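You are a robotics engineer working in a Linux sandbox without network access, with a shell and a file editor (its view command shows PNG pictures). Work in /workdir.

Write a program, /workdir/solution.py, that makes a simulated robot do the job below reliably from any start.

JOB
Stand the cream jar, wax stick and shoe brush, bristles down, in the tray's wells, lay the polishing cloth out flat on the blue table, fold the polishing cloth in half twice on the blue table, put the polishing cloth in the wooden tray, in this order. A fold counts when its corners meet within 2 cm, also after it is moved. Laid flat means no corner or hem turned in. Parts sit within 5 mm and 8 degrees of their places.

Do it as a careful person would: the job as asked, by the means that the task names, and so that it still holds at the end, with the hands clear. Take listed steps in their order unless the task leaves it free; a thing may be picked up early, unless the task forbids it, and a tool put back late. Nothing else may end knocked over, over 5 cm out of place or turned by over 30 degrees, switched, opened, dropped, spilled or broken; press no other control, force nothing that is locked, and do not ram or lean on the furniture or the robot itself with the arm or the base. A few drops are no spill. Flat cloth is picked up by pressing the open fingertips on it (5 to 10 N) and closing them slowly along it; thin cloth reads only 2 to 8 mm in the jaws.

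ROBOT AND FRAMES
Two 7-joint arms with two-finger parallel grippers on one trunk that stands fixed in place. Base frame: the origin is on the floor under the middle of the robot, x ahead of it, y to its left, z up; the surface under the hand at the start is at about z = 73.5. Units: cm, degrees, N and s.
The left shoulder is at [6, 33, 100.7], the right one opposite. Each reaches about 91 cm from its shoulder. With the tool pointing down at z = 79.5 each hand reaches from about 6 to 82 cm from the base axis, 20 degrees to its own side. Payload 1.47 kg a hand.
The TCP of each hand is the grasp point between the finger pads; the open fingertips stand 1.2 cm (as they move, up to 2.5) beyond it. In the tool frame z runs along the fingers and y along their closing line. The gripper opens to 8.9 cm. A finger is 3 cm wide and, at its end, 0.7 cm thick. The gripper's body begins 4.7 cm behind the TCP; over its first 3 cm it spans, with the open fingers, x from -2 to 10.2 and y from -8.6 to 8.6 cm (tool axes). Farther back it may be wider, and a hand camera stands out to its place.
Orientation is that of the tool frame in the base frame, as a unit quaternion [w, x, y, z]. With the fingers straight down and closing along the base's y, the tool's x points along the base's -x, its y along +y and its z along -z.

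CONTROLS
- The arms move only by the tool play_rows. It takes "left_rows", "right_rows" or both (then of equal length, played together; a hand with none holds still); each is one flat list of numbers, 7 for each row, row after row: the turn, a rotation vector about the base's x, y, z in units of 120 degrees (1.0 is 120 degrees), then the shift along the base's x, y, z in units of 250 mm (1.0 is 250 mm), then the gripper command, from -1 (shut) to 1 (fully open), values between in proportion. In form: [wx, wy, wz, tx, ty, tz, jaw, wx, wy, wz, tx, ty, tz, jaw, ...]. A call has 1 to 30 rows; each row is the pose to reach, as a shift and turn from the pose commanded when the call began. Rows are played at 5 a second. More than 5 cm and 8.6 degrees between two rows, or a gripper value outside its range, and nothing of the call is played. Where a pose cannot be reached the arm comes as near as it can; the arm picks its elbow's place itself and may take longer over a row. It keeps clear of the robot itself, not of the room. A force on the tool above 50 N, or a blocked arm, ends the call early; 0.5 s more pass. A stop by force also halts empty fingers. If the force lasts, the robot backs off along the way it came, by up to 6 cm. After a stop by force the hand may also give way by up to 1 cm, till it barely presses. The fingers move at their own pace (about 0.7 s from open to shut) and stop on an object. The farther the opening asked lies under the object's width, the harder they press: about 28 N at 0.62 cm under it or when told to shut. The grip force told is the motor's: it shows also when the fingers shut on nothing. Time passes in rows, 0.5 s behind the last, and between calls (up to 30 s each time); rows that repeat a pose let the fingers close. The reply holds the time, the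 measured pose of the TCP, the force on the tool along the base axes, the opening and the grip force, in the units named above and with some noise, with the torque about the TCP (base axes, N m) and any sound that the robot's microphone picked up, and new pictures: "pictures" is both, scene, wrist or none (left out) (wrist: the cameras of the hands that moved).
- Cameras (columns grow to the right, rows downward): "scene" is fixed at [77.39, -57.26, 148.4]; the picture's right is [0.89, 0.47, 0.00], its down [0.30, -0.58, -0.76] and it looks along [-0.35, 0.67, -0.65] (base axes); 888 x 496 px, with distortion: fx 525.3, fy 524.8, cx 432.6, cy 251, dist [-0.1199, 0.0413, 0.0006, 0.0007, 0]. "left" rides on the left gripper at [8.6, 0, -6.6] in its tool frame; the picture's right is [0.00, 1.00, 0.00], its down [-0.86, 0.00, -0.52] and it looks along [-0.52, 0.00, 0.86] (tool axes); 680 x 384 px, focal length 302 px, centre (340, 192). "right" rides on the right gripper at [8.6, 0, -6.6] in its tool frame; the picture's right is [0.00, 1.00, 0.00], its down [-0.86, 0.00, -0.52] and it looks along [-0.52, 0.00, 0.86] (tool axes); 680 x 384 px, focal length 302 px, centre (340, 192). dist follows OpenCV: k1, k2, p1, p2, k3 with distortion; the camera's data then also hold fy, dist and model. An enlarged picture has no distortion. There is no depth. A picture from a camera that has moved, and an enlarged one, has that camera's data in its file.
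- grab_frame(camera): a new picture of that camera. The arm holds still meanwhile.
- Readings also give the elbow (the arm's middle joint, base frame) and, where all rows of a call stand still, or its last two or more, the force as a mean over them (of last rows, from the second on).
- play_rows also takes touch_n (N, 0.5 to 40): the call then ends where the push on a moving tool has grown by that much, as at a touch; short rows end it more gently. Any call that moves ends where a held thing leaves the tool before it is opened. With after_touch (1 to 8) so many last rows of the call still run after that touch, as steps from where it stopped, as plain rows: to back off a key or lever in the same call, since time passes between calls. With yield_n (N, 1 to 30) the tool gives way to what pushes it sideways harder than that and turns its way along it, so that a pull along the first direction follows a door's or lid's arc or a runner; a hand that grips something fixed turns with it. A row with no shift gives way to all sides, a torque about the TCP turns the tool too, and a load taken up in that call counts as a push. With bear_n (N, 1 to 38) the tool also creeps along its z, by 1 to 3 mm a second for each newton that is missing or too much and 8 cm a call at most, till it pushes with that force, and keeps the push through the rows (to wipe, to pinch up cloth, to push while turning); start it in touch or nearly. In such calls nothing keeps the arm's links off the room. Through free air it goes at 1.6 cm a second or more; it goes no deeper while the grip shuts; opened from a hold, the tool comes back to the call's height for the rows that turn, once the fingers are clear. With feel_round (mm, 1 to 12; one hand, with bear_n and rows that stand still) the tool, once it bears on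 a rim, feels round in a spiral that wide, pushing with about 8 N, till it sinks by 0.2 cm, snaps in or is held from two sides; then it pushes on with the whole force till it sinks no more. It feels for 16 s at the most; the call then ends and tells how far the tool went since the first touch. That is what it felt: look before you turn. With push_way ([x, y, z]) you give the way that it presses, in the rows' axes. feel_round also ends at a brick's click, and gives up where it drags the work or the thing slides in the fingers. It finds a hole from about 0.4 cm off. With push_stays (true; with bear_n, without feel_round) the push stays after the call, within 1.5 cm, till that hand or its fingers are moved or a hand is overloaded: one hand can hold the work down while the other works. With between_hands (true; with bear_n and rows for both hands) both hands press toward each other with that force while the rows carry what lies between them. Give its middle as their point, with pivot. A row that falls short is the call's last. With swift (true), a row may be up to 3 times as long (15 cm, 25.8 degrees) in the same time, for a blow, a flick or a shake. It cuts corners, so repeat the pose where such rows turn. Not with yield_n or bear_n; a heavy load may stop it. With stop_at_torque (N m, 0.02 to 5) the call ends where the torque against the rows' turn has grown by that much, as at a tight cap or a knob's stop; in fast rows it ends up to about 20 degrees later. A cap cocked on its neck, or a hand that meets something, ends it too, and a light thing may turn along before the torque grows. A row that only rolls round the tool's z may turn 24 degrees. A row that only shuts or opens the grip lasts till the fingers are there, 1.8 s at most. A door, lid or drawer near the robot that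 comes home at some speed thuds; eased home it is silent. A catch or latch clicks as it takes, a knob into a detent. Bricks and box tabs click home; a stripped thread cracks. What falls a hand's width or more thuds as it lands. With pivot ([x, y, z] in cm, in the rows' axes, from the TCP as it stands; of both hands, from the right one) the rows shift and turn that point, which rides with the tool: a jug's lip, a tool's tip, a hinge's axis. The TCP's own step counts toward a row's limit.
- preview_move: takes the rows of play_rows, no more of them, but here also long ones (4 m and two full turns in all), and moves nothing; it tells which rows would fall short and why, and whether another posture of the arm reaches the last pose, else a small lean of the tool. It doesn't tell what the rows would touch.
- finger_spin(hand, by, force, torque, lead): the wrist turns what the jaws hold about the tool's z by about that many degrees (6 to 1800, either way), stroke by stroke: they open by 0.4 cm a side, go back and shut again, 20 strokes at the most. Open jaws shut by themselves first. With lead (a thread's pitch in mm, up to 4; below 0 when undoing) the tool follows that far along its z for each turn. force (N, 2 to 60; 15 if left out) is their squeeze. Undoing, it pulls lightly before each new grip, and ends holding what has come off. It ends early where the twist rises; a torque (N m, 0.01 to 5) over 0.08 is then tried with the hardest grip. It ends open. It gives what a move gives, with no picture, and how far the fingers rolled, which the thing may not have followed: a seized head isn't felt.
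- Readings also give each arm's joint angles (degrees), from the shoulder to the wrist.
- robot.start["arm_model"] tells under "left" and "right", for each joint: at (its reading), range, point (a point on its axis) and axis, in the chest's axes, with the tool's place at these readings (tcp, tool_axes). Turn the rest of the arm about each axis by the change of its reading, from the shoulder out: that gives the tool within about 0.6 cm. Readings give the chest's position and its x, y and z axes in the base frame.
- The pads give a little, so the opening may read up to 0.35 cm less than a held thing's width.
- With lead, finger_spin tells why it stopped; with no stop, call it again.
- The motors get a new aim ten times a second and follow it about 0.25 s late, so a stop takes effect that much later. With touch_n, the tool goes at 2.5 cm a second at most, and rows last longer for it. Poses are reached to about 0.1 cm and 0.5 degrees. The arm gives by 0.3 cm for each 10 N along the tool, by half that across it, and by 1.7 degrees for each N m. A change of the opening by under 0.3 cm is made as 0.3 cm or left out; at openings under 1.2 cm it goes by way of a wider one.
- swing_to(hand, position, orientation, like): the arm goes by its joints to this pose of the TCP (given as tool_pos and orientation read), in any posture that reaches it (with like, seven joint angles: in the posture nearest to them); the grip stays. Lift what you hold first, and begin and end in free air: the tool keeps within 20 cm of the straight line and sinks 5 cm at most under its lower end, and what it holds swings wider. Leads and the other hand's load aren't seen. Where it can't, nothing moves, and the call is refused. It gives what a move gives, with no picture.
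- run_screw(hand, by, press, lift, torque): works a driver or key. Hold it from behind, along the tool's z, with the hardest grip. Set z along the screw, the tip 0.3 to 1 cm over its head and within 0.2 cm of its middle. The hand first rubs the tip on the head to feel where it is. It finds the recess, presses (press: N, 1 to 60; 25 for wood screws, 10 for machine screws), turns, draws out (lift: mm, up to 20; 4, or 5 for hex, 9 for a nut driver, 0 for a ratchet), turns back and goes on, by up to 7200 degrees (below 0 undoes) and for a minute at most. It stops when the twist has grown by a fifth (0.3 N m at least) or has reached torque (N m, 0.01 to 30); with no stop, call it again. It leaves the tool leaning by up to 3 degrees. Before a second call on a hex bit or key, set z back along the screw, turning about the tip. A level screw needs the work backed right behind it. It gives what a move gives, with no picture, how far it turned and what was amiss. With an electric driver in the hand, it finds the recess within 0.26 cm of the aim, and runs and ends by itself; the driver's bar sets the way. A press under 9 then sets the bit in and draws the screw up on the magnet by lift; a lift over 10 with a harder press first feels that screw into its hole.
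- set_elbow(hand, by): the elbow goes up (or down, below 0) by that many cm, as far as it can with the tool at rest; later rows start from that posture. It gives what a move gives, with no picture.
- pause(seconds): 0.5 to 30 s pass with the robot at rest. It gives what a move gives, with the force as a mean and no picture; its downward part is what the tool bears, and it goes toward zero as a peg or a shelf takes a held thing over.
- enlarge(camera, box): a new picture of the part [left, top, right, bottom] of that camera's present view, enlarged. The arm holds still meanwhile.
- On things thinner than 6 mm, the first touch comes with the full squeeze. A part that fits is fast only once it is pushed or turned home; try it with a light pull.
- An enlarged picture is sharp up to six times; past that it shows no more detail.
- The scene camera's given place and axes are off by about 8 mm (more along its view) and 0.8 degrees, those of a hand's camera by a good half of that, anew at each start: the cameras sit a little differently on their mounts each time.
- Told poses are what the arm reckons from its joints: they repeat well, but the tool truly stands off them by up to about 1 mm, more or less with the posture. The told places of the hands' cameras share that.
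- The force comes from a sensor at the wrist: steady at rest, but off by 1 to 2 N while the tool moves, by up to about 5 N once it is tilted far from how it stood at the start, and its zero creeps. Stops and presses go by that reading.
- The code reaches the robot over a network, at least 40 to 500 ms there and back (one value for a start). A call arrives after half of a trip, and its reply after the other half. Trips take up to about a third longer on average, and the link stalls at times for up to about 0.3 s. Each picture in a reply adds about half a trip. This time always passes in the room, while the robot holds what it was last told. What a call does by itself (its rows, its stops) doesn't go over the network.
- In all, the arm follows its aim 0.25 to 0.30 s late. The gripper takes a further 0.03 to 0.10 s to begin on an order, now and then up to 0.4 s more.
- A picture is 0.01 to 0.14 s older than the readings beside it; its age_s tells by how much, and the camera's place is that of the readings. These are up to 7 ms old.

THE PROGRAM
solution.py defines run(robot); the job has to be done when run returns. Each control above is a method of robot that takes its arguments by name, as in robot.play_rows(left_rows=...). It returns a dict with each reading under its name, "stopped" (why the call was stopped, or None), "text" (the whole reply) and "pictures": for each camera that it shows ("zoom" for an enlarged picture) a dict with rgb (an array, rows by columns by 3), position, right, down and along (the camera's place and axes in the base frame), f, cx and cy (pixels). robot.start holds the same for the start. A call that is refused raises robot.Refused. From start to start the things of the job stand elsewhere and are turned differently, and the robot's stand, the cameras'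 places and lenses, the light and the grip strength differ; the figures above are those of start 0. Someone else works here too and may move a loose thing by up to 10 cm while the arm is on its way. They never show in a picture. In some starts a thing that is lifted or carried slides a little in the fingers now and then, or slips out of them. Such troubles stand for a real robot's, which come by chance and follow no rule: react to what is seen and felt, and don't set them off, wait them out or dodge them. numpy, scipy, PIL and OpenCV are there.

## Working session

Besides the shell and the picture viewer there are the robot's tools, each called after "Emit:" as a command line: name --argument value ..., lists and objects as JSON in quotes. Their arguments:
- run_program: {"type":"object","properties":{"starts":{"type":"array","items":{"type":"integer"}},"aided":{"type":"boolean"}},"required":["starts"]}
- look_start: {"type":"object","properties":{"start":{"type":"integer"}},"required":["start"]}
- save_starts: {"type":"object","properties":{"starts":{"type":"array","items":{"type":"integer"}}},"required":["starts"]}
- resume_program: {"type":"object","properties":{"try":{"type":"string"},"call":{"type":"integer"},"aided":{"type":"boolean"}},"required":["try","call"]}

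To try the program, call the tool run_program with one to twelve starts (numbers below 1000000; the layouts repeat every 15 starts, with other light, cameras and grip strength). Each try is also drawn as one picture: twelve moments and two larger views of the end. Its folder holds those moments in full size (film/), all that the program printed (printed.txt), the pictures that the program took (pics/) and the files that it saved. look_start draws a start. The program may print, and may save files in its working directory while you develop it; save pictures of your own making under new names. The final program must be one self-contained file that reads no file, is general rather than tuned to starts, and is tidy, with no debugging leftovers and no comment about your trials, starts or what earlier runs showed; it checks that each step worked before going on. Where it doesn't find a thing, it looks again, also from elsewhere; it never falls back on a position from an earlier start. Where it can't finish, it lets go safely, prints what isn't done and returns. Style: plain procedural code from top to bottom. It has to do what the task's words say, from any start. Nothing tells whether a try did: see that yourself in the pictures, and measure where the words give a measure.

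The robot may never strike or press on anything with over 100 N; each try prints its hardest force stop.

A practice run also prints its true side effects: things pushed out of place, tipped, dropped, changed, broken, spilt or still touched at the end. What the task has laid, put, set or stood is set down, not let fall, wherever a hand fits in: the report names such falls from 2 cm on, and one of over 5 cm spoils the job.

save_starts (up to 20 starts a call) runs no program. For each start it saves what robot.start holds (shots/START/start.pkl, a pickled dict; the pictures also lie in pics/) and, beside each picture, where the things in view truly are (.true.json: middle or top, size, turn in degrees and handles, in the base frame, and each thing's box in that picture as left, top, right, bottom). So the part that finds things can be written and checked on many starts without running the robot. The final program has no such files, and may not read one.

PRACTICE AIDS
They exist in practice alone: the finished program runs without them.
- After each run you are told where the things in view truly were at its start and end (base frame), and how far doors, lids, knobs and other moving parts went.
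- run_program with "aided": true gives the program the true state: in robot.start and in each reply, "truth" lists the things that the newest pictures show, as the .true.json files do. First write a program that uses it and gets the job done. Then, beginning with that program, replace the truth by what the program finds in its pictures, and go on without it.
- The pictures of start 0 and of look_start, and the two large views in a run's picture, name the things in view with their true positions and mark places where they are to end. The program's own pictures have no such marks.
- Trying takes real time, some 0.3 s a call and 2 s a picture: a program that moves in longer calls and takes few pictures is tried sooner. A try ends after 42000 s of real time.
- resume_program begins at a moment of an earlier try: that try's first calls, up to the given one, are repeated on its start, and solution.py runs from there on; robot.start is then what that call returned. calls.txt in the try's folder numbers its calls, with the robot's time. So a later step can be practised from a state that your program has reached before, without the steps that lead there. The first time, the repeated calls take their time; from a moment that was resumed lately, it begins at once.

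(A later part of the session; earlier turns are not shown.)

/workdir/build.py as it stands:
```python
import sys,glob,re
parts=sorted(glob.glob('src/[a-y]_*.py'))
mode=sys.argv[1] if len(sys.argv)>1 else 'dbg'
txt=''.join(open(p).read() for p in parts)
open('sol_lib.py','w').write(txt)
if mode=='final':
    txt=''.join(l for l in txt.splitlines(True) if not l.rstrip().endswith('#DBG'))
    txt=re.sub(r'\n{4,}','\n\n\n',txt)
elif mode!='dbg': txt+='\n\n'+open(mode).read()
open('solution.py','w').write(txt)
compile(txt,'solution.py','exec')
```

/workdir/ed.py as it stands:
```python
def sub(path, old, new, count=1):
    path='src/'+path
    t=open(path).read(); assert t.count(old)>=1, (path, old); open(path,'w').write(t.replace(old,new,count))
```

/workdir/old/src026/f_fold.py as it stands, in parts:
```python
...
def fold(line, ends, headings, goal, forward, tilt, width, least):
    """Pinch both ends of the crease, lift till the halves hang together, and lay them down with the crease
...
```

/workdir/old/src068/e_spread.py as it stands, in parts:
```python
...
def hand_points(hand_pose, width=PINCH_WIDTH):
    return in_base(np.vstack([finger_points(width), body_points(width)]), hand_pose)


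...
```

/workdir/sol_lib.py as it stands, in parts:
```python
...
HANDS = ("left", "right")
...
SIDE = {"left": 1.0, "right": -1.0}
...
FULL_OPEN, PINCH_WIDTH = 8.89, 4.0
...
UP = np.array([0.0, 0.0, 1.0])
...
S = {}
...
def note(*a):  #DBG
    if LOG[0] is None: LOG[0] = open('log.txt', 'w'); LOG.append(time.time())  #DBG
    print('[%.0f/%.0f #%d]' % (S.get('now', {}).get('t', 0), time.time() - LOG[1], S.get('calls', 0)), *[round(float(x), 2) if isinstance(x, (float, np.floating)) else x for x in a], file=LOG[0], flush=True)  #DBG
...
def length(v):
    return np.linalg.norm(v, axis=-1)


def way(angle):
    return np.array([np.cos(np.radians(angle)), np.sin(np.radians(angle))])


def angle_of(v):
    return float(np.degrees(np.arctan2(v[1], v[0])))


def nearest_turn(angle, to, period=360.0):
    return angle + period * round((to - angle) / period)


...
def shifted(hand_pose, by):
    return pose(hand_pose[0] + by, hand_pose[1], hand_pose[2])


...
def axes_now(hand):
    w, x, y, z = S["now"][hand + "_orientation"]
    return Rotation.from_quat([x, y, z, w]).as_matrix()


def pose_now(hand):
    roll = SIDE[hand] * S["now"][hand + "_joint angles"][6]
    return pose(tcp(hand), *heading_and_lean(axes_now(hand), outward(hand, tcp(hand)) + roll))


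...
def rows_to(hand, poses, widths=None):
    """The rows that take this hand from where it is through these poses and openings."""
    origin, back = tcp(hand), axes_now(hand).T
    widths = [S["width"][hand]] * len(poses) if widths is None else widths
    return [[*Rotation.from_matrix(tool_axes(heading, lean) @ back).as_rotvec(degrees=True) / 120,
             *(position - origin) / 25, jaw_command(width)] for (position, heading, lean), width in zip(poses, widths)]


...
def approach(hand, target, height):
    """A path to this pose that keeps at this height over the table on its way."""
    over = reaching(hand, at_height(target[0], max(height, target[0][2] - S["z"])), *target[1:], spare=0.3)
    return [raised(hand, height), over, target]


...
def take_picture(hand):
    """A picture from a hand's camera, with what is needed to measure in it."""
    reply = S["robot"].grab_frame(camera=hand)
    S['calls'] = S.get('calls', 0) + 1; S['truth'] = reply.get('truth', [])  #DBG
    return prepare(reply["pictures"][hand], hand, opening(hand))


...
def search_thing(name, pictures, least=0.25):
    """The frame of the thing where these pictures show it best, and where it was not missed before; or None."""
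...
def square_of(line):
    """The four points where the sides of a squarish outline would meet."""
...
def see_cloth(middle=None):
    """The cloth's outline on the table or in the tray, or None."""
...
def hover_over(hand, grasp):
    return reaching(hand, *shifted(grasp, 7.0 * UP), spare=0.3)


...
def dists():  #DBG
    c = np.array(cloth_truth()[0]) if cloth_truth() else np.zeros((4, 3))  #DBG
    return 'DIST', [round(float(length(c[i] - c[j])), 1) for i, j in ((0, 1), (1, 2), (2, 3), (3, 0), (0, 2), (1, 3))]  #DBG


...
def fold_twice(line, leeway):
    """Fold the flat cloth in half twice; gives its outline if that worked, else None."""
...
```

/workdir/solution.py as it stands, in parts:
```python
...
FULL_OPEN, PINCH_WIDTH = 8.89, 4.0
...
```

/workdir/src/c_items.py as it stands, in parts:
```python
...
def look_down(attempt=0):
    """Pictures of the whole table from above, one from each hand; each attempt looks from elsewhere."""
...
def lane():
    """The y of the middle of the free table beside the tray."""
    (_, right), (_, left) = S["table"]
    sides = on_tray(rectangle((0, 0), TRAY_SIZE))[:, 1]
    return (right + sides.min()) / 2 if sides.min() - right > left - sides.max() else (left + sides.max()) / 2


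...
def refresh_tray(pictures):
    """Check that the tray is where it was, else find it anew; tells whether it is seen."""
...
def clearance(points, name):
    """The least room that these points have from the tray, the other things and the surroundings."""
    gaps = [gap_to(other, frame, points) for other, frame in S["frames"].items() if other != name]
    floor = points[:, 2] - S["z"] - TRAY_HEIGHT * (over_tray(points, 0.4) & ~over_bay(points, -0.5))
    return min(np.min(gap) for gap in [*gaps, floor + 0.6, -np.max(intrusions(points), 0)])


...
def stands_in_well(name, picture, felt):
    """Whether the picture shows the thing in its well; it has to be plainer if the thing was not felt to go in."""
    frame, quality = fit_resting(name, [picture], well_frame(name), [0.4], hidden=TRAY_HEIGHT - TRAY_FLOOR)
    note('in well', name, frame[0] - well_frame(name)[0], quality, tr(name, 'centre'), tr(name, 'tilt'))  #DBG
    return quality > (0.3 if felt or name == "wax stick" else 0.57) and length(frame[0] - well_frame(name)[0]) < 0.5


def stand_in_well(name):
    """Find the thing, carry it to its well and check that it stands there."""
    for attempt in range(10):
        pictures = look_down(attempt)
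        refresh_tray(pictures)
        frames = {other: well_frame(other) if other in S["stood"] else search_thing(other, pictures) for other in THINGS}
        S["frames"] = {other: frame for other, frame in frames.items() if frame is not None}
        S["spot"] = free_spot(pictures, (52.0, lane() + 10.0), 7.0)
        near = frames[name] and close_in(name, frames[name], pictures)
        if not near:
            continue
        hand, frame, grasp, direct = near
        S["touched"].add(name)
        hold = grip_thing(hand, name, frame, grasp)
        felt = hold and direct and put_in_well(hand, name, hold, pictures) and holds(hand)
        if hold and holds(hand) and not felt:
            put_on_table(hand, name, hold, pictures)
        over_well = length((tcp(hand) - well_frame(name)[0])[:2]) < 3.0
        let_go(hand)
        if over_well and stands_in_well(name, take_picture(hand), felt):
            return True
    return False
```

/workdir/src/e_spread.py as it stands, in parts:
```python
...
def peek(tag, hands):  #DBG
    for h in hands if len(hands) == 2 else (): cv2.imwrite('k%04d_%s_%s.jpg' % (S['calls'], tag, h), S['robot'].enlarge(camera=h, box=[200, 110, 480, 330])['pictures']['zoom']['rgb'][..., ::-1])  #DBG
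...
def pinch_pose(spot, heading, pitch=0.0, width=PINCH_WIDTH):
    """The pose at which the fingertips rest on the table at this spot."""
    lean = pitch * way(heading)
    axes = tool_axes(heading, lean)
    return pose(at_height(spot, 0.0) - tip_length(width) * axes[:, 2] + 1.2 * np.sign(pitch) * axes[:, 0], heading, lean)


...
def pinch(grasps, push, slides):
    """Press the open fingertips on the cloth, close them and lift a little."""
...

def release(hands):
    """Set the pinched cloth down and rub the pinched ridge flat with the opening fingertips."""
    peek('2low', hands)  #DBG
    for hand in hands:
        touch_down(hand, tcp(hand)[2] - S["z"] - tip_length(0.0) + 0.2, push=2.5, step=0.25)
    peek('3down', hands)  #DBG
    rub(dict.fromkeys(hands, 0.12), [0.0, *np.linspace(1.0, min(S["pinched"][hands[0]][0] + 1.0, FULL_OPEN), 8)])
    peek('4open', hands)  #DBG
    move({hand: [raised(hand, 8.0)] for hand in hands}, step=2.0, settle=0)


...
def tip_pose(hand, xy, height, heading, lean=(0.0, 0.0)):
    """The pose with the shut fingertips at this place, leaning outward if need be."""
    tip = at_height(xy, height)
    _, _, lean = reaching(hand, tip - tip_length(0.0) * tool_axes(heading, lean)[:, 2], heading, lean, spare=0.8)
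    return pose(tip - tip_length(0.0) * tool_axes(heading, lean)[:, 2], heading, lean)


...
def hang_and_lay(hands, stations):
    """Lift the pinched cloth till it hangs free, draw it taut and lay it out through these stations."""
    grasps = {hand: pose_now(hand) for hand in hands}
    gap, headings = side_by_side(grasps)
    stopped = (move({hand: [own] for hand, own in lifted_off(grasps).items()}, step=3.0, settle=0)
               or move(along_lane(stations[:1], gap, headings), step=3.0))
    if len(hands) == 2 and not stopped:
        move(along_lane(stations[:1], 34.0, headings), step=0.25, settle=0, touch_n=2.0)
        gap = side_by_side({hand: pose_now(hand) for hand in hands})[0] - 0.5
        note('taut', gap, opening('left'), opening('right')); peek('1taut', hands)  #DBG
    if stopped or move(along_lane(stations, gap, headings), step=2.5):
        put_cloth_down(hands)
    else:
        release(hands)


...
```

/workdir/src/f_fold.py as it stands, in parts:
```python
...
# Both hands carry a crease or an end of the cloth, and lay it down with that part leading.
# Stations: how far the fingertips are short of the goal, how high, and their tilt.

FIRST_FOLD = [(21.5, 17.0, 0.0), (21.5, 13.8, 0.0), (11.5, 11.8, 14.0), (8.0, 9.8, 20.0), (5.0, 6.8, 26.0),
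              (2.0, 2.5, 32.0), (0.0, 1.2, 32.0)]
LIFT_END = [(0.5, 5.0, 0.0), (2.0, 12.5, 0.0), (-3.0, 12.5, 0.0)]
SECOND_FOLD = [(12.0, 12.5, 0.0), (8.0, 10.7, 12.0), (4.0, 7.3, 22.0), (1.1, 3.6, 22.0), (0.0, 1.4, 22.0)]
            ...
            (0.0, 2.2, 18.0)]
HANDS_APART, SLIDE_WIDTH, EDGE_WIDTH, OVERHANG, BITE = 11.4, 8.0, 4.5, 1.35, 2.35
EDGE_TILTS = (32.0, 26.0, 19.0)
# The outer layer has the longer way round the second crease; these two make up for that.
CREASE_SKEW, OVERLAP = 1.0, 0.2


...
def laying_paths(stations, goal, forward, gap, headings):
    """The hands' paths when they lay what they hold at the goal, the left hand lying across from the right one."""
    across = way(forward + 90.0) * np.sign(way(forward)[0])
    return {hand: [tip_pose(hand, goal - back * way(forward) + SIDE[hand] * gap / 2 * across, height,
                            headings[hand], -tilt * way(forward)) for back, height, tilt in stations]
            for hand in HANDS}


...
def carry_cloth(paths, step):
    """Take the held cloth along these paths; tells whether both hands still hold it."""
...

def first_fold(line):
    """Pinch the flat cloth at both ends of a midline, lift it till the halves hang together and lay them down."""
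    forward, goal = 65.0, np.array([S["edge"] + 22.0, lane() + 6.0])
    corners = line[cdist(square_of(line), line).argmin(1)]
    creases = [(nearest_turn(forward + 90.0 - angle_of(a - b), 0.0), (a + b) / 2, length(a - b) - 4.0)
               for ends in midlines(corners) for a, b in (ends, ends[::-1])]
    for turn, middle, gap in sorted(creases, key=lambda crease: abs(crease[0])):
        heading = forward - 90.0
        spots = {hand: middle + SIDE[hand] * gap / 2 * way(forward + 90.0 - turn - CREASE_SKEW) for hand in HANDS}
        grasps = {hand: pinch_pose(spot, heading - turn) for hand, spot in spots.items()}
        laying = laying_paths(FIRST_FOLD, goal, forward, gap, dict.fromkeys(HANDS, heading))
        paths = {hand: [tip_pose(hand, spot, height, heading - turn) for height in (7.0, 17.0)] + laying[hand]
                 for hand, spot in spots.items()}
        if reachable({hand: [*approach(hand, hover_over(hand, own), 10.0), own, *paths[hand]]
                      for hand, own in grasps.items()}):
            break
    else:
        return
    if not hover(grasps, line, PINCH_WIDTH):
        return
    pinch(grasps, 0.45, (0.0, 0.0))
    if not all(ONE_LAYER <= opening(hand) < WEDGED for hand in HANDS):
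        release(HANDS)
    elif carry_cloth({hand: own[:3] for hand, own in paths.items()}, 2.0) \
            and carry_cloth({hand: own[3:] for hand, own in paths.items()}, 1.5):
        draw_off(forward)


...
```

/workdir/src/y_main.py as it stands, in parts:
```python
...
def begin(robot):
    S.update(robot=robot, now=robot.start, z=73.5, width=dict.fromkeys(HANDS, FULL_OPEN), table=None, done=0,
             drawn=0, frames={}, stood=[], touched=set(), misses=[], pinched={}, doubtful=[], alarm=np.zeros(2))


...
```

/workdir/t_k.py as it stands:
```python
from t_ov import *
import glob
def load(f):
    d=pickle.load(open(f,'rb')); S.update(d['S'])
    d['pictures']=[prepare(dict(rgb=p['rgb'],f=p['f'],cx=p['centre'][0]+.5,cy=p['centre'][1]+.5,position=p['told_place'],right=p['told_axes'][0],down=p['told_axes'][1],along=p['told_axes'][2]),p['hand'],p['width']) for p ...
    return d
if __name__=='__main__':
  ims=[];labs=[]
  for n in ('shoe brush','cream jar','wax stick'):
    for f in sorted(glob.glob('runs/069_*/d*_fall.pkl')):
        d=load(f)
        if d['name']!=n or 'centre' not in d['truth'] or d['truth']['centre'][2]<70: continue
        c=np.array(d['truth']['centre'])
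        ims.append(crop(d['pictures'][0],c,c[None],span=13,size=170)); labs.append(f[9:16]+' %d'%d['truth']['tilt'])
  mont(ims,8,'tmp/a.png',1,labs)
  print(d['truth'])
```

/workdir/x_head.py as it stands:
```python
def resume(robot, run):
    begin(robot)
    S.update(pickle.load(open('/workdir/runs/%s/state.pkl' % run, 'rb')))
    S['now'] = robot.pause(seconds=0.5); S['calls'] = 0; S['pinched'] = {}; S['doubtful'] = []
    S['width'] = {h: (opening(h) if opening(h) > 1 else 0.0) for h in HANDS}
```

```bash
cd /workdir && python3 - <<'E'
from ed import sub
sub('f_fold.py','''HANDS_APART, SLIDE_WIDTH, EDGE_WIDTH, OVERHANG, BITE = 11.4, 8.0, 4.5, 1.35, 2.35
EDGE_TILTS = (32.0, 26.0, 19.0)
# The outer layer has the longer way round the second crease; these two make up for that.
CREASE_SKEW, OVERLAP = 1.0, 0.2
''','''HANDS_APART, SLIDE_WIDTH, EDGE_WIDTH, OVERHANG, BITE, OVERLAP = 11.4, 8.0, 4.5, 1.35, 2.35, 0.25
EDGE_TILTS = (32.0, 26.0, 19.0)
''')
sub('f_fold.py','''def first_fold(line):
    """Pinch the flat cloth at both ends of a midline, lift it till the halves hang together and lay them down."""
    forward, goal = 65.0, np.array([S["edge"] + 22.0, lane() + 6.0])
    corners = line[cdist(square_of(line), line).argmin(1)]
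    creases = [(nearest_turn(forward + 90.0 - angle_of(a - b), 0.0), (a + b) / 2, length(a - b) - 4.0)
               for ends in midlines(corners) for a, b in (ends, ends[::-1])]
    for turn, middle, gap in sorted(creases, key=lambda crease: abs(crease[0])):
        heading = forward - 90.0
        spots = {hand: middle + SIDE[hand] * gap / 2 * way(forward + 90.0 - turn - CREASE_SKEW) for hand in HANDS}
        grasps = {hand: pinch_pose(spot, heading - turn) for hand, spot in spots.items()}
        laying = laying_paths(FIRST_FOLD, goal, forward, gap, dict.fromkeys(HANDS, heading))
        paths = {hand: [tip_pose(hand, spot, height, heading - turn) for height in (7.0, 17.0)] + laying[hand]
                 for hand, spot in spots.items()}
''','''def creases(line, forward):
    """The flat cloth's midlines: the turn that brings each square to this direction, its middle and its length.

    A cloth that lies a little askew folds with its layers offset along the crease.  The midline comes first
    whose offset makes up for the outer layer's longer way round the second fold.
    """
    corners = line[cdist(square_of(line), line).argmin(1)]
    diagonal = angle_of(max(corners[:2] - corners[2:], key=length))
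    options = [(nearest_turn(forward + 90.0 - angle_of(a - b), 0.0), (a + b) / 2, length(a - b))
               for ends in midlines(corners) for a, b in (ends, ends[::-1])]
    return sorted(options, key=lambda own: abs(own[0]) + 90.0 * (way(2 * (diagonal + own[0] - forward))[1] < 0))


def first_fold(line):
    """Pinch the flat cloth at both ends of a midline, lift it till the halves hang together and lay them down."""
    forward, goal = 65.0, np.array([S["edge"] + 22.0, lane() + 6.0])
    heading, start = forward - 90.0, goal - FIRST_FOLD[0][0] * way(forward)
    for turn, middle, span in creases(line, forward):
        gap, paths = span - 4.0, {}
        laying = laying_paths(FIRST_FOLD, goal, forward, gap, dict.fromkeys(HANDS, heading))
        grasps = {hand: pinch_pose(middle - SIDE[hand] * gap / 2 * way(heading - turn), heading - turn) for hand in HANDS}
        for hand in HANDS:
            paths[hand] = [tip_pose(hand, start + left * (middle - start) - SIDE[hand] * gap / 2 * way(heading - left * turn),
                                    height, heading - left * turn) for left, height in LIFT_CREASE] + laying[hand]
        note('crease', turn, middle, span)  #DBG
''')
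sub('f_fold.py','''    elif carry_cloth({hand: own[:3] for hand, own in paths.items()}, 2.0) \\
            and carry_cloth({hand: own[3:] for hand, own in paths.items()}, 1.5):
''','''    elif carry_cloth({hand: own[:len(LIFT_CREASE) + 1] for hand, own in paths.items()}, 2.0) \\
            and carry_cloth(laying, 1.5):
''')
sub('f_fold.py','''# Stations: how far the fingertips are short of the goal, how high, and their tilt.

FIRST''','''# Stations: how far the fingertips are short of the goal, how high, and their tilt.
# On the way to the first fold: the share of that way that is left, and the height.

LIFT_CREASE = [(1.0, 7.0), (1.0, 17.0), (0.67, 17.0), (0.33, 17.0)]
FIRST''')
sub('e_spread.py','''def release(hands):''','''def room_to_open(hand):
    """How wide the pinching fingers can open where they are, up to a little more than before the pinch."""
    before, slide = S["pinched"][hand]
    for width in np.arange(before + 1.0, 1.4, -0.5):
        opened = shifted(pose_now(hand), slide * width / 2 * axes_now(hand)[:, 1] + 0.3 * UP)
        if clearance(hand_points(opened, width), None) > 0.3:
            break
    return width


def release(hands):''')
sub('e_spread.py','''min(S["pinched"][hands[0]][0] + 1.0, FULL_OPEN), 8)])''','''min(map(room_to_open, hands)), 8)])''')
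sub('c_items.py','''    """Find the thing, carry it to its well and check that it stands there."""
    for attempt in range(10):
        pictures = look_down(attempt)
        refresh_tray(pictures)
''','''    """Find the thing, carry it to its well and check that it stands there.

    One that slipped out over its well counts only if it seems to be in there and is seen nowhere else.
    """
    seems_in = False
    for attempt in range(10):
        pictures = look_down(attempt)
        refresh_tray(pictures)
        if seems_in and search_thing(name, pictures, least=0.6) is None:
            return True
''')
sub('c_items.py','''        if over_well and stands_in_well(name, take_picture(hand), felt):
            return True
''','''        seems_in = over_well and stands_in_well(name, take_picture(hand), felt)
        if seems_in and felt:
            return True
''')
E
grep -n "pinched\"" src/*.py | cut -c1-170; python3 build.py; grep -n "flat?" runs/087_start79/log.txt | tail -1 | cut -c1-100;  grep -n "flat?" runs/087_start84/log.txt | tail -1| cut -c1-100; grep -n "flat?" runs/087_start82/log.txt | tail -1| cut -c1-100; grep -n "flat?" runs/087_start80/log.txt | tail -1| cut -c1-100
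```

```text
src/e_spread.py:84:        start, slide, (_, y, z) = opening(hand), S["pinched"][hand][1], axes_now(hand).T
src/e_spread.py:113:    S["pinched"].update({hand: (PINCH_WIDTH, slide) for hand, slide in zip(grasps, slides)})
src/e_spread.py:136:    before, slide = S["pinched"][hand]
162:[708/2114 #312] flat? 0.15 863.16 [29.34 29.4  29.2  29.85] 0.43 0.43 [0.2  0.38 0.47 0.41]
143:[798/2480 #275] flat? 0.0 854.91 [29.71 29.07 29.23 29.2 ] 0.48 0.52 [0.19 0.21 0.55 0.4 ]
102:[478/1241 #191] flat? 0.0 860.3 [29.24 29.59 29.43 28.69] 0.52 0.59 [0.63 0.35 0.13 0.14]
120:[412/787 #180] flat? 0.0 868.63 [29.5  29.82 29.48 29.41] 0.42 0.5 [0.51 0.55 0.36 0.1 ]
```

```bash
cd /workdir && python3 - <<'E'
from ed import sub
sub('e_spread.py','S["pinched"][hand][1], axes_now','S["slide"][hand], axes_now')
sub('e_spread.py','''S["pinched"].update({hand: (PINCH_WIDTH, slide) for hand, slide in zip(grasps, slides)})''','''S["slide"].update(zip(grasps, slides))''')
sub('e_spread.py','''    before, slide = S["pinched"][hand]
    for width in np.arange(before + 1.0, 1.4, -0.5):
        opened = shifted(pose_now(hand), slide * width''','''    for width in np.arange(PINCH_WIDTH + 1.0, 1.4, -0.5):
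        opened = shifted(pose_now(hand), S["slide"][hand] * width''')
sub('y_main.py','pinched={}','slide={}')
import re
for f in ('e_spread.py',):
    s=open('src/'+f).read()
    s=re.sub(r"    peek\('[^\n]*#DBG\n","",s); s=s.replace("; peek('1taut', hands)","")
    s=re.sub(r"def peek.*\n.*\n","",s)
    open('src/'+f,'w').write(s)
E
sed -i "s/S\['pinched'\] = {}/S['slide'] = {}/" x_head.py; python3 build.py; grep -c peek solution.py
python3 - <<'E'
import sys; sys.path.insert(0,'/workdir')
from t_k import *
for f in sorted(glob.glob('runs/087*/d*_flat.pkl')):
    d=pickle.load(open(f,'rb')); S.update(d['S']); print(f[9:16],[round(c[0]) for c in creases(d['line'],65.0)])
E
for r in 79:708 82:478 80:412; do awk -v t=${r#*:} '$2>t-9 && $2<t+3' runs/087_start${r%:*}/calls.txt | tr '\n' ';'; echo; done
```

```text
0
start75 [65, -115, -25, 155]
start77 [63, -117, -29, 151]
start78 [-22, 66, 158, -114]
start79 [66, -114, -26, 154]
start80 [-21, 68, 159, -112]
start82 [65, -115, -26, 154]
start83 [63, -117, -27, 153]
start83 [-22, 68, 158, -112]
start84 [64, -116, -28, 152]
start86 [71, -109, -20, 160]
start87 [-24, 65, 156, -115]
start88 [-20, 68, 160, -112]
start89 [-20, 68, 160, -112]
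438 700.8 s play_rows;439 701.0 s enlarge;440 701.1 s enlarge;441 704.2 s play_rows;442 704.4 s enlarge;443 704.6 s enlarge;444 705.9 s play_rows;445 708.4 s play_rows;446 708.5 s grab_frame;447 708.6 s grab_frame;448 709.0 s preview_move;
244 469.3 s enlarge;245 472.8 s play_rows;246 473.1 s enlarge;247 473.6 s enlarge;248 475.3 s play_rows;249 477.8 s play_rows;250 478.1 s grab_frame;251 478.6 s grab_frame;252 479.3 s preview_move;
213 403.2 s enlarge;214 406.4 s play_rows;215 406.7 s enlarge;216 407.0 s enlarge;217 408.6 s play_rows;218 411.1 s play_rows;219 412.2 s swing_to;220 412.4 s grab_frame;221 412.8 s grab_frame;222 413.2 s preview_move;223 413.4 s preview_move;
```

```bash
cd /workdir && for r in 77 80; do grep -A4 "flat?" runs/087_start$r/log.txt | tail -5 | cut -c1-200; done; cat x_head.py > x1.py; cat >> x1.py <<'E'
def run(robot):
    resume(robot,'087_start82')
    line = see_cloth()
    line = fold_twice(line, 2.05)
    print(dists(), line is not None)
E
python3 build.py x1.py
```

```text
[345/802 #150] flat? 0.0 847.71 [29.37 28.36 29.29 28.5 ] 0.8 0.8 [0.42 0.08 0.41 0.44]
[345/803 #150] preview left hand would fall short: row 6 (row 6: the arm would meet the other arm; short by 2.7 cm and 0.0 degrees; another posture of the arm reaches the la
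[350/806 #152] bare 0.0
[358/817 #155] touched (array([ 0.04, -0.03,  0.27]), np.float64(0.7)) (array([0.05, 0.03, 0.22]), np.float64(0.6))
[363/833 #156] closed (0.24, 28.2, np.float64(6.4)) (0.24, 28.2, np.float64(5.7))
[412/787 #180] flat? 0.0 868.63 [29.5  29.82 29.48 29.41] 0.42 0.5 [0.51 0.55 0.36 0.1 ]
[412/787 #180] preview left hand would fall short: row 6 (row 6: the arm would meet the other arm; short by 6.1 cm and 0.0 degrees; another posture of the arm reaches the la
[418/791 #182] bare 0.0
[426/802 #185] touched (array([0.01, 0.  , 0.27]), np.float64(0.7)) (array([-0.01, -0.01,  0.21]), np.float64(0.9))
[435/837 #186] closed (0.23, 27.9, np.float64(6.0)) (0.23, 13.2, np.float64(8.3))
```

Emit:
resume_program --try "087_start82" --call 249 --aided true

```text
start 82: the program ran to its end; ended at 622 s after 86 calls; force stops 0; side effects: none; picture: runs/088_start82/film.png
truly, at the start (base frame, cm): shoe brush middle [73.6, 15.7, 75.2], turned 111.0 degrees; cream jar middle [70.8, 6.2, 75.5], turned 71.0 degrees; wax stick middle [68.9, 25.0, 76.4], turned 7.0 degrees; polishing cloth middle [68.4, -8.8, 75.2], its own corners [[69.4, 3.1, 74.0], [70.0, -6.5, 73.6], [77.3, -18.2, 74.8], [60.7, -5.8, 73.6]], 27% lying open; blue table top [59.0, 0.5, 73.5], turned 0.0 degrees; wooden tray top [48.5, 20.0, 74.1], turned -90.0 degrees; small punch middle [39.8, 40.0, 76.5], turned -90.0 degrees; small punch middle [44.2, 40.0, 76.5], turned -90.0 degrees; small punch middle [35.4, 40.0, 76.5], turned -90.0 degrees; wooden tray middle [52.0, 20.0, 74.8], turned -90.0 degrees; medium punch middle [48.6, 40.0, 76.5], turned -90.0 degrees; medium punch middle [37.6, 44.0, 76.5], turned -90.0 degrees; large punch middle [42.0, 44.0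, 76.5], turned -90.0 degrees; medium punch middle [46.4, 44.0, 76.5], turned -90.0 degrees; medium punch middle [33.2, 44.0, 76.5], turned -90.0 degrees; small punch middle [50.8, 44.0, 76.5], turned -90.0 degrees
truly, at the end (base frame, cm): shoe brush middle [61.8, 24.6, 75.8], turned 90.0 degrees; cream jar middle [61.9, 17.0, 76.1], turned -18.0 degrees; wax stick middle [61.8, 12.1, 77.0], turned -82.0 degrees; polishing cloth middle [48.6, -3.5, 73.9], its own corners [[55.3, -10.6, 74.2], [55.7, -10.5, 73.9], [55.3, -10.8, 73.8], [55.0, -10.5, 73.6]], 26% lying open; blue table top [59.0, 0.5, 73.5], turned 0.0 degrees; wooden tray top [48.5, 20.0, 74.1], turned -90.0 degrees; ninth strap end middle [58.6, -38.8, 82.3], turned to 125.0 degrees (shut 0.0, open 125.0); first strap end middle [62.2, -38.3, 82.2], turned to 125.0 degrees (shut 0.0, open 125.0); second strap end middle [64.5, -38.3, 82.2], turned to 125.0 degrees (shut 0.0, open 125.0); eighth strap end middle [58.6, -45.2, 82.3], turned to 125.0 degrees (shut 0.0, open 125.0); third strap end middle [67.0, -38.7, 82.2], turned to 125.0 degrees (shut 0.0, open 125.0); seventh strap end middle [62.9, -45.6, 82.2], turned to 125.0 degrees (shut 0.0, open 125.0); moulded upper middle [61.2, -42.1, 78.1], turned 0.0 degrees; fourth strap end middle [68.9, -41.2, 82.2], turned to 125.0 degrees (shut 0.0, open 125.0); wooden tray middle [52.0, 20.0, 74.8], turned -90.0 degrees; sixth strap end middle [65.4, -45.2, 82.2], turned to 125.0 degrees (shut 0.0, open 125.0)
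truly, parts that move: ninth strap end turns from 0 (shut) to 125 (open) degrees: 125 at the start, 125 to 125 on the way, 125 at the end; first strap end turns from 0 (shut) to 125 (open) degrees: 125 at the start, 125 to 125 on the way, 125 at the end; second strap end turns from 0 (shut) to 125 (open) degrees: 125 at the start, 125 to 125 on the way, 125 at the end; eighth strap end turns from 0 (shut) to 125 (open) degrees: 125 at the start, 125 to 125 on the way, 125 at the end; third strap end turns from 0 (shut) to 125 (open) degrees: 125 at the start, 125 to 125 on the way, 125 at the end; fourth strap end turns from 0 (shut) to 125 (open) degrees: 125 at the start, 125 to 125 on the way, 125 at the end; fifth strap end turns from 0 (shut) to 125 (open) degrees: 125 at the start, 125 to 125 on the way, 125 at the end; seventh strap end turns from 0 (shut) to 125 (open) degrees: 125 at the start, 125 to 125 on the way, 125 at the end
('DIST', [0.5, 0.5, 0.5, 0.7, 0.4, 0.8]) True
```

```bash
cd /workdir && grep -h -A1 "flat?" runs/08[0-7]*/log.txt | grep preview | cut -d' ' -f3-22 | sort | uniq -c | sort -rn | head -20; python3 - <<'E'
from ed import sub
sub('f_fold.py','[(1.0, 7.0), (1.0, 17.0), (0.67, 17.0), (0.33, 17.0)]','[(1.0, 7.0), (0.7, 17.0), (0.35, 17.0)]')
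E
cat x_head.py > x1.py; cat >> x1.py <<'E'
def run(robot):
    resume(robot,'087_start80')
    line = see_cloth()
    forward, goal = 65.0, np.array([S["edge"] + 22.0, lane() + 6.0])
    heading, start = forward - 90.0, goal - FIRST_FOLD[0][0] * way(forward)
    turn, middle0, span = creases(line, forward)[0]
    print(turn, middle0, start, lane(), S['now']['left_joint angles'], S['now']['right_joint angles'])
    for LC in ([(1.0, 7.0), (1.0, 17.0)], [(1.0, 7.0), (0.7, 17.0), (0.35, 17.0)], [(1.0, 7.0), (0.5, 13.0), (0.2, 17.0)], [(1.0, 5.0), (0.5, 11.0)]):
      for dm in ((0,0),(-3,0),(3,0),(0,-3),(0,3)):
        middle = middle0 + dm
        gap, paths = span - 4.0, {}
        laying = laying_paths(FIRST_FOLD, goal, forward, gap, dict.fromkeys(HANDS, heading))
        grasps = {hand: pinch_pose(middle - SIDE[hand] * gap / 2 * way(heading - turn), heading - turn) for hand in HANDS}
        for hand in HANDS:
            paths[hand] = [tip_pose(hand, start + left * (middle - start) - SIDE[hand] * gap / 2 * way(heading - left * turn),
                                    height, heading - left * turn) for left, height in LC] + laying[hand]
        P = {hand: [*approach(hand, hover_over(hand, own), 10.0), own, *paths[hand]] for hand, own in grasps.items()}
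        t = robot.preview_move(**{hand + "_rows": np.ravel(rows_to(hand, poses)).tolist() for hand, poses in P.items()})['text']
        print(LC, dm, re.findall(r'row (\d+): [^;]*?(other arm|reach|limit)[^;]*; short by ([\d.]+)', t))
E
python3 build.py x1.py
```

```text
      5 preview left hand would fall short: row 4, 5 (row 4: joint 1 at its end (1 is at the
      3 preview left hand would fall short: row 4, 5 (row 4: the arm would meet the other arm; short by
      1 preview left hand would fall short: row 6 (row 6: the arm would meet the other arm; short by 6.1
      1 preview left hand would fall short: row 6 (row 6: the arm would meet the other arm; short by 2.7
```

Emit:
resume_program --try "087_start80" --call 219 --aided true

```text
start 80: the program ran to its end; ended at 420 s after 24 calls; force stops 0; side effects: none; picture: runs/089_start80/film.png
truly, at the start (base frame, cm): shoe brush middle [73.2, 22.4, 75.2], turned 158.0 degrees; cream jar middle [67.4, 2.7, 75.5], turned -8.0 degrees; wax stick middle [73.4, 12.5, 76.4], turned -149.0 degrees; polishing cloth middle [78.1, -8.3, 75.5], its own corners [[72.6, 1.1, 73.6], [76.4, -8.7, 73.6], [87.0, -17.2, 69.8], [72.0, -7.4, 73.6]], 24% lying open; blue table top [59.0, 0.5, 73.5], turned 0.0 degrees; wooden tray top [48.5, 20.0, 74.1], turned -90.0 degrees; top plate middle [37.2, 59.5, 75.8], turned -90.0 degrees; guide plate middle [29.0, 59.5, 75.3], turned -90.0 degrees; rib rest middle [29.0, 59.5, 74.1], turned -90.0 degrees; medium punch middle [33.2, 44.0, 76.5], turned -90.0 degrees; die base middle [46.5, 59.5, 78.6], turned -90.0 degrees; medium punch middle [37.6, 44.0, 76.5], turned -90.0 degrees; large punch middle [42.0, 44.0, 76.5], turned -90.0 degrees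; small punch middle [35.4, 40.0, 76.5], turned -90.0 degrees; medium punch middle [46.4, 44.0, 76.5], turned -90.0 degrees; small punch middle [39.8, 40.0, 76.5], turned -90.0 degrees
truly, at the end (base frame, cm): shoe brush middle [61.8, 24.6, 75.8], turned 90.0 degrees; cream jar middle [61.7, 16.8, 76.1], turned -98.0 degrees; wax stick middle [61.8, 12.1, 77.0], turned -32.0 degrees; polishing cloth middle [54.3, -10.2, 73.7], its own corners [[68.3, -25.6, 73.6], [69.9, 3.3, 73.6], [40.6, 5.4, 74.3], [39.2, -23.8, 73.8]], 99% lying open; blue table top [59.0, 0.5, 73.5], turned 0.0 degrees; wooden tray top [48.5, 20.0, 74.1], turned -90.0 degrees; ninth strap end middle [58.6, -38.8, 82.3], turned to 125.0 degrees (shut 0.0, open 125.0); first strap end middle [62.2, -38.3, 82.2], turned to 125.0 degrees (shut 0.0, open 125.0); second strap end middle [64.5, -38.3, 82.2], turned to 125.0 degrees (shut 0.0, open 125.0); eighth strap end middle [58.6, -45.2, 82.3], turned to 125.0 degrees (shut 0.0, open 125.0); third strap end middle [67.0, -38.7, 82.2], turned to 125.0 degrees (shut 0.0, open 125.0); seventh strap end middle [62.9, -45.6, 82.2], turned to 125.0 degrees (shut 0.0, open 125.0); moulded upper middle [61.2, -42.1, 78.1], turned 0.0 degrees; fourth strap end middle [68.9, -41.2, 82.2], turned to 125.0 degrees (shut 0.0, open 125.0); wooden tray middle [52.0, 19.9, 74.8], turned -90.0 degrees; sixth strap end middle [65.4, -45.2, 82.2], turned to 125.0 degrees (shut 0.0, open 125.0)
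truly, parts that move: ninth strap end turns from 0 (shut) to 125 (open) degrees: 125 at the start, 125 to 125 on the way, 125 at the end; eighth strap end turns from 0 (shut) to 125 (open) degrees: 125 at the start, 125 to 125 on the way, 125 at the end; fifth strap end turns from 0 (shut) to 125 (open) degrees: 125 at the start, 125 to 125 on the way, 125 at the end; seventh strap end turns from 0 (shut) to 125 (open) degrees: 125 at the start, 125 to 125 on the way, 125 at the end; sixth strap end turns from 0 (shut) to 125 (open) degrees: 125 at the start, 125 to 125 on the way, 125 at the end; window handle turns from 0 (shut) to 90 (open) degrees: 0 at the start, 0 to 0 on the way, 0 at the end; first strap end turns from 0 (shut) to 125 (open) degrees: 125 at the start, 125 to 125 on the way, 125 at the end; second strap end turns from 0 (shut) to 125 (open) degrees: 125 at the start, 125 to 125 on the way, 125 at the end
-21.189342980519882 [ 54.32 -10.19] [ 46.8  -24.44] -10.954362863091827 [8.9, -8.9, 32.4, 123.5, -23.2, 42.6, 56.2] [44.7, -33.3, -26.7, 143.7, -36.8, 41.5, 41.0]
[(1.0, 7.0), (1.0, 17.0)] (0, 0) [('6', 'other arm', '5.3')]
[(1.0, 7.0), (1.0, 17.0)] (-3, 0) [('6', 'other arm', '1.2')]
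[(1.0, 7.0), (1.0, 17.0)] (3, 0) [('6', 'other arm', '9.4')]
[(1.0, 7.0), (1.0, 17.0)] (0, -3) [('6', 'other arm', '7.7')]
[(1.0, 7.0), (1.0, 17.0)] (0, 3) [('6', 'other arm', '1.2')]
[(1.0, 7.0), (0.7, 17.0), (0.35, 17.0)] (0, 0) []
[(1.0, 7.0), (0.7, 17.0), (0.35, 17.0)] (-3, 0) []
[(1.0, 7.0), (0.7, 17.0), (0.35, 17.0)] (3, 0) [('6', 'other arm', '9.3')]
[(1.0, 7.0), (0.7, 17.0), (0.35, 17.0)] (0, -3) [('6', 'other arm', '6.1')]
[(1.0, 7.0), (0.7, 17.0), (0.35, 17.0)] (0, 3) []
[(1.0, 7.0), (0.5, 13.0), (0.2, 17.0)] (0, 0) []
[(1.0, 7.0), (0.5, 13.0), (0.2, 17.0)] (-3, 0) []
[(1.0, 7.0), (0.5, 13.0), (0.2, 17.0)] (3, 0) []
[(1.0, 7.0), (0.5, 13.0), (0.2, 17.0)] (0, -3) []
[(1.0, 7.0), (0.5, 13.0), (0.2, 17.0)] (0, 3) []
[(1.0, 5.0), (0.5, 11.0)] (0, 0) []
[(1.0, 5.0), (0.5, 11.0)] (-3, 0) []
[(1.0, 5.0), (0.5, 11.0)] (3, 0) []
[(1.0, 5.0), (0.5, 11.0)] (0, -3) []
[(1.0, 5.0), (0.5, 11.0)] (0, 3) []
```

```bash
cd /workdir && python3 - <<'E'
from ed import sub
sub('f_fold.py','[(1.0, 7.0), (0.7, 17.0), (0.35, 17.0)]','[(1.0, 7.0), (0.5, 13.0), (0.2, 17.0)]')
E
python3 build.py; cp -r src old/src090; python3 -c "import solution"
```

```text
(no output)
```

Emit:
run_program --starts '[90,91,92,93,94,95,96,97,98,99,100,101]' --aided true

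```text
start 90: the program ran to its end; ended at 887 s after 420 calls; force stops 0; side effects: none; picture: runs/090_start90/film.png
truly, at the start (base frame, cm): shoe brush middle [71.0, 24.0, 75.2], turned -90.0 degrees; cream jar middle [75.2, 15.1, 75.5], turned -47.0 degrees; wax stick middle [76.1, 22.1, 76.4], turned -179.0 degrees; polishing cloth middle [77.2, -7.7, 75.4], its own corners [[71.5, 2.2, 73.6], [76.1, -6.4, 73.6], [88.1, -13.0, 70.6], [70.2, -8.4, 73.8]], 25% lying open; blue table top [59.0, 0.5, 73.5], turned 0.0 degrees; wooden tray top [48.5, 20.0, 74.1], turned -90.0 degrees; guide plate middle [29.0, 59.5, 75.3], turned -90.0 degrees; top plate middle [37.2, 59.5, 75.8], turned -90.0 degrees; medium punch middle [33.2, 44.0, 76.5], turned -90.0 degrees; die base middle [46.5, 59.5, 78.6], turned -90.0 degrees; medium punch middle [37.6, 44.0, 76.5], turned -90.0 degrees; large punch middle [42.0, 44.0, 76.5], turned -90.0 degrees; small punch middle [35.4, 40.0, 76.5], turned -90.0 degrees; medium punch middle [46.4, 44.0, 76.5], turned -90.0 degrees; small punch middle [39.8, 40.0, 76.5], turned -90.0 degrees; small punch middle [44.2, 40.0, 76.5], turned -90.0 degrees
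truly, at the end (base frame, cm): shoe brush middle [61.8, 24.7, 75.8], turned -90.0 degrees; cream jar middle [61.7, 16.9, 76.1], turned -137.0 degrees; wax stick middle [61.8, 12.2, 77.0], turned 92.0 degrees; polishing cloth middle [49.0, 20.3, 74.5], its own corners [[42.1, 26.9, 75.1], [41.9, 27.2, 74.5], [41.8, 27.4, 74.4], [42.2, 27.4, 74.2]], 26% lying open; blue table top [59.0, 0.5, 73.5], turned 0.0 degrees; wooden tray top [48.5, 20.0, 74.1], turned -90.0 degrees; small punch middle [35.4, 40.0, 76.5], turned -90.0 degrees; small punch middle [39.8, 40.0, 76.5], turned -90.0 degrees; medium punch middle [37.6, 44.0, 76.5], turned -90.0 degrees; medium punch middle [33.2, 44.0, 76.5], turned -90.0 degrees; small punch middle [44.2, 40.0, 76.5], turned -90.0 degrees; large punch middle [42.0, 44.0, 76.5], turned -90.0 degrees; medium punch middle [46.4, 44.0, 76.5], turned -90.0 degrees; medium punch middle [48.6, 40.0, 76.5], turned -90.0 degrees; small punch middle [50.8, 44.0, 76.5], turned -90.0 degrees; punch rack middle [42.0, 42.0, 74.6], turned -90.0 degrees
truly, parts that move: ninth strap end turns from 0 (shut) to 125 (open) degrees: 125 at the start, 125 to 125 on the way, 125 at the end; first strap end turns from 0 (shut) to 125 (open) degrees: 125 at the start, 125 to 125 on the way, 125 at the end; eighth strap end turns from 0 (shut) to 125 (open) degrees: 125 at the start, 125 to 125 on the way, 125 at the end; third strap end turns from 0 (shut) to 125 (open) degrees: 125 at the start, 125 to 125 on the way, 125 at the end; fourth strap end turns from 0 (shut) to 125 (open) degrees: 125 at the start, 125 to 125 on the way, 125 at the end; fifth strap end turns from 0 (shut) to 125 (open) degrees: 125 at the start, 125 to 125 on the way,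 125 at the end; seventh strap end turns from 0 (shut) to 125 (open) degrees: 125 at the start, 125 to 125 on the way, 125 at the end; sixth strap end turns from 0 (shut) to 125 (open) degrees: 125 at the start, 125 to 125 on the way, 125 at the end
t 886.9

start 91: the program ran to its end; ended at 628 s after 323 calls; force stops 0; side effects: none; picture: runs/090_start91/film.png
truly, at the start (base frame, cm): shoe brush middle [75.9, 37.6, 75.2], turned 32.0 degrees; cream jar middle [76.0, 16.3, 75.5], turned 49.0 degrees; wax stick middle [66.1, -6.2, 76.4], turned -87.0 degrees; polishing cloth middle [73.0, -2.6, 75.9], its own corners [[70.3, 7.6, 73.6], [71.5, -3.2, 73.6], [82.5, -8.7, 75.2], [67.8, -1.5, 73.6]], 18% lying open; blue table top [59.0, 5.5, 73.5], turned 0.0 degrees; wooden tray top [48.5, 25.0, 74.1], turned -90.0 degrees; guide plate middle [29.0, 64.5, 75.3], turned -90.0 degrees; top plate middle [37.2, 64.5, 75.8], turned -90.0 degrees; rib rest middle [29.0, 64.5, 74.1], turned -90.0 degrees; medium punch middle [33.2, 49.0, 76.5], turned -90.0 degrees; medium punch middle [37.6, 49.0, 76.5], turned -90.0 degrees; ninth strap end middle [58.6, -33.8, 82.3], turned to 125.0 degrees (shut 0.0, open 125.0); large punch middle [42.0, 49.0, 76.5], turned -90.0 degrees; small punch middle [35.4, 45.0, 76.5], turned -90.0 degrees; die base middle [46.5, 64.5, 78.6], turned -90.0 degrees; small punch middle [39.8, 45.0, 76.5], turned -90.0 degrees
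truly, at the end (base frame, cm): shoe brush middle [61.7, 29.8, 75.8], turned -91.0 degrees; cream jar middle [61.8, 21.9, 76.1], turned 19.0 degrees; wax stick middle [61.7, 17.2, 77.0], turned 168.0 degrees; polishing cloth middle [48.9, 25.1, 74.5], its own corners [[42.5, 32.3, 75.0], [42.0, 32.1, 74.2], [42.1, 32.3, 74.4], [42.1, 32.1, 74.7]], 26% lying open; blue table top [59.0, 5.5, 73.5], turned 0.0 degrees; wooden tray top [48.5, 25.0, 74.1], turned -90.0 degrees; small punch middle [35.4, 45.0, 76.5], turned -90.0 degrees; small punch middle [39.8, 45.0, 76.5], turned -90.0 degrees; medium punch middle [37.6, 49.0, 76.5], turned -90.0 degrees; small punch middle [44.2, 45.0, 76.5], turned -90.0 degrees; medium punch middle [33.2, 49.0, 76.5], turned -90.0 degrees; large punch middle [42.0, 49.0, 76.5], turned -90.0 degrees; medium punch middle [46.4, 49.0, 76.5], turned -90.0 degrees; medium punch middle [48.6, 45.0, 76.5], turned -90.0 degrees; punch rack middle [42.0, 47.0, 74.6], turned -90.0 degrees; small punch middle [50.8, 49.0, 76.5], turned -90.0 degrees
truly, parts that move: ninth strap end turns from 0 (shut) to 125 (open) degrees: 125 at the start, 125 to 125 on the way, 125 at the end; eighth strap end turns from 0 (shut) to 125 (open) degrees: 125 at the start, 125 to 125 on the way, 125 at the end; seventh strap end turns from 0 (shut) to 125 (open) degrees: 125 at the start, 125 to 125 on the way, 125 at the end; sixth strap end turns from 0 (shut) to 125 (open) degrees: 125 at the start, 125 to 125 on the way, 125 at the end; fifth strap end turns from 0 (shut) to 125 (open) degrees: 125 at the start, 125 to 125 on the way, 125 at the end; first strap end turns from 0 (shut) to 125 (open) degrees: 125 at the start, 125 to 125 on the way,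 125 at the end; second strap end turns from 0 (shut) to 125 (open) degrees: 125 at the start, 125 to 125 on the way, 125 at the end; third strap end turns from 0 (shut) to 125 (open) degrees: 125 at the start, 125 to 125 on the way, 125 at the end
t 627.5

start 92: the program ran to its end; ended at 967 s after 440 calls; force stops 0; side effects: none; picture: runs/090_start92/film.png
truly, at the start (base frame, cm): shoe brush middle [65.9, 1.7, 75.2], turned 147.0 degrees; cream jar middle [70.6, 29.3, 75.5], turned 35.0 degrees; wax stick middle [69.6, 22.3, 76.4], turned -26.0 degrees; polishing cloth middle [81.1, -12.8, 75.2], its own corners [[78.6, -1.9, 73.6], [81.9, -11.7, 73.6], [87.3, -21.4, 68.1], [73.6, -14.4, 73.6]], 19% lying open; blue table top [59.0, 0.5, 73.5], turned 0.0 degrees; wooden tray top [48.5, 20.0, 74.1], turned -90.0 degrees; top plate middle [37.2, 59.5, 75.8], turned -90.0 degrees; guide plate middle [29.0, 59.5, 75.3], turned -90.0 degrees; medium punch middle [33.2, 44.0, 76.5], turned -90.0 degrees; medium punch middle [37.6, 44.0, 76.5], turned -90.0 degrees; die base middle [46.5, 59.5, 78.6], turned -90.0 degrees; large punch middle [42.0, 44.0, 76.5], turned -90.0 degrees; ninth strap end middle [58.6, -38.8, 82.3], turned to 125.0 degrees (shut 0.0, open 125.0); small punch middle [35.4, 40.0, 76.5], turned -90.0 degrees; medium punch middle [46.4, 44.0, 76.5], turned -90.0 degrees; small punch middle [39.8, 40.0, 76.5], turned -90.0 degrees
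truly, at the end (base frame, cm): shoe brush middle [61.7, 24.7, 75.8], turned 90.0 degrees; cream jar middle [61.7, 16.9, 76.1], turned -54.0 degrees; wax stick middle [61.7, 12.1, 77.0], turned -116.0 degrees; polishing cloth middle [49.0, 20.3, 74.5], its own corners [[42.0, 27.1, 75.1], [41.9, 27.2, 74.5], [41.9, 27.4, 74.4], [42.2, 27.2, 74.2]], 25% lying open; blue table top [59.0, 0.5, 73.5], turned 0.0 degrees; wooden tray top [48.5, 20.0, 74.1], turned -90.0 degrees; small punch middle [35.4, 40.0, 76.5], turned -90.0 degrees; small punch middle [39.8, 40.0, 76.5], turned -90.0 degrees; medium punch middle [37.6, 44.0, 76.5], turned -90.0 degrees; medium punch middle [33.2, 44.0, 76.5], turned -90.0 degrees; small punch middle [44.2, 40.0, 76.5], turned -90.0 degrees; large punch middle [42.0, 44.0, 76.5], turned -90.0 degrees; medium punch middle [46.4, 44.0, 76.5], turned -90.0 degrees; medium punch middle [48.6, 40.0, 76.5], turned -90.0 degrees; small punch middle [50.8, 44.0, 76.5], turned -90.0 degrees; punch rack middle [42.0, 42.0, 74.6], turned -90.0 degrees
truly, parts that move: ninth strap end turns from 0 (shut) to 125 (open) degrees: 125 at the start, 125 to 125 on the way, 125 at the end; first strap end turns from 0 (shut) to 125 (open) degrees: 125 at the start, 125 to 125 on the way, 125 at the end; second strap end turns from 0 (shut) to 125 (open) degrees: 125 at the start, 125 to 125 on the way, 125 at the end; eighth strap end turns from 0 (shut) to 125 (open) degrees: 125 at the start, 125 to 125 on the way, 125 at the end; third strap end turns from 0 (shut) to 125 (open) degrees: 125 at the start, 125 to 125 on the way, 125 at the end; fourth strap end turns from 0 (shut) to 125 (open) degrees: 125 at the start, 125 to 125 on the way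, 125 at the end; fifth strap end turns from 0 (shut) to 125 (open) degrees: 125 at the start, 125 to 125 on the way, 125 at the end; seventh strap end turns from 0 (shut) to 125 (open) degrees: 125 at the start, 125 to 125 on the way, 125 at the end
t 966.8

start 93: the program ran to its end; ended at 627 s after 333 calls; force stops 0; side effects: none; picture: runs/090_start93/film.png
truly, at the start (base frame, cm): shoe brush middle [75.7, -3.3, 75.2], turned -40.0 degrees; cream jar middle [71.9, -20.2, 75.5], turned 167.0 degrees; wax stick middle [52.4, -11.0, 76.4], turned 103.0 degrees; polishing cloth middle [67.2, -18.1, 75.4], its own corners [[65.7, -7.0, 73.6], [68.6, -16.3, 73.6], [76.6, -29.5, 74.0], [58.5, -17.2, 73.7]], 29% lying open; blue table top [59.0, -9.5, 73.5], turned 0.0 degrees; wooden tray top [48.5, 10.0, 74.1], turned -90.0 degrees; ninth strap end middle [58.6, -48.8, 82.3], turned to 125.0 degrees (shut 0.0, open 125.0); first strap end middle [62.2, -48.3, 82.2], turned to 125.0 degrees (shut 0.0, open 125.0); second strap end middle [64.5, -48.3, 82.2], turned to 125.0 degrees (shut 0.0, open 125.0); eighth strap end middle [58.6, -55.2, 82.3], turned to 125.0 degrees (shut 0.0, open 125.0); third strap end middle [67.0, -48.7, 82.2], turned to 125.0 degrees (shut 0.0, open 125.0); seventh strap end middle [62.9, -55.6, 82.2], turned to 125.0 degrees (shut 0.0, open 125.0); wooden tray middle [52.0, 10.0, 74.8], turned -90.0 degrees; moulded upper middle [61.2, -52.1, 78.1], turned 0.0 degrees; fourth strap end middle [68.9, -51.2, 82.2], turned to 125.0 degrees (shut 0.0, open 125.0); toe rest middle [60.3, -52.0, 75.3], turned 0.0 degrees
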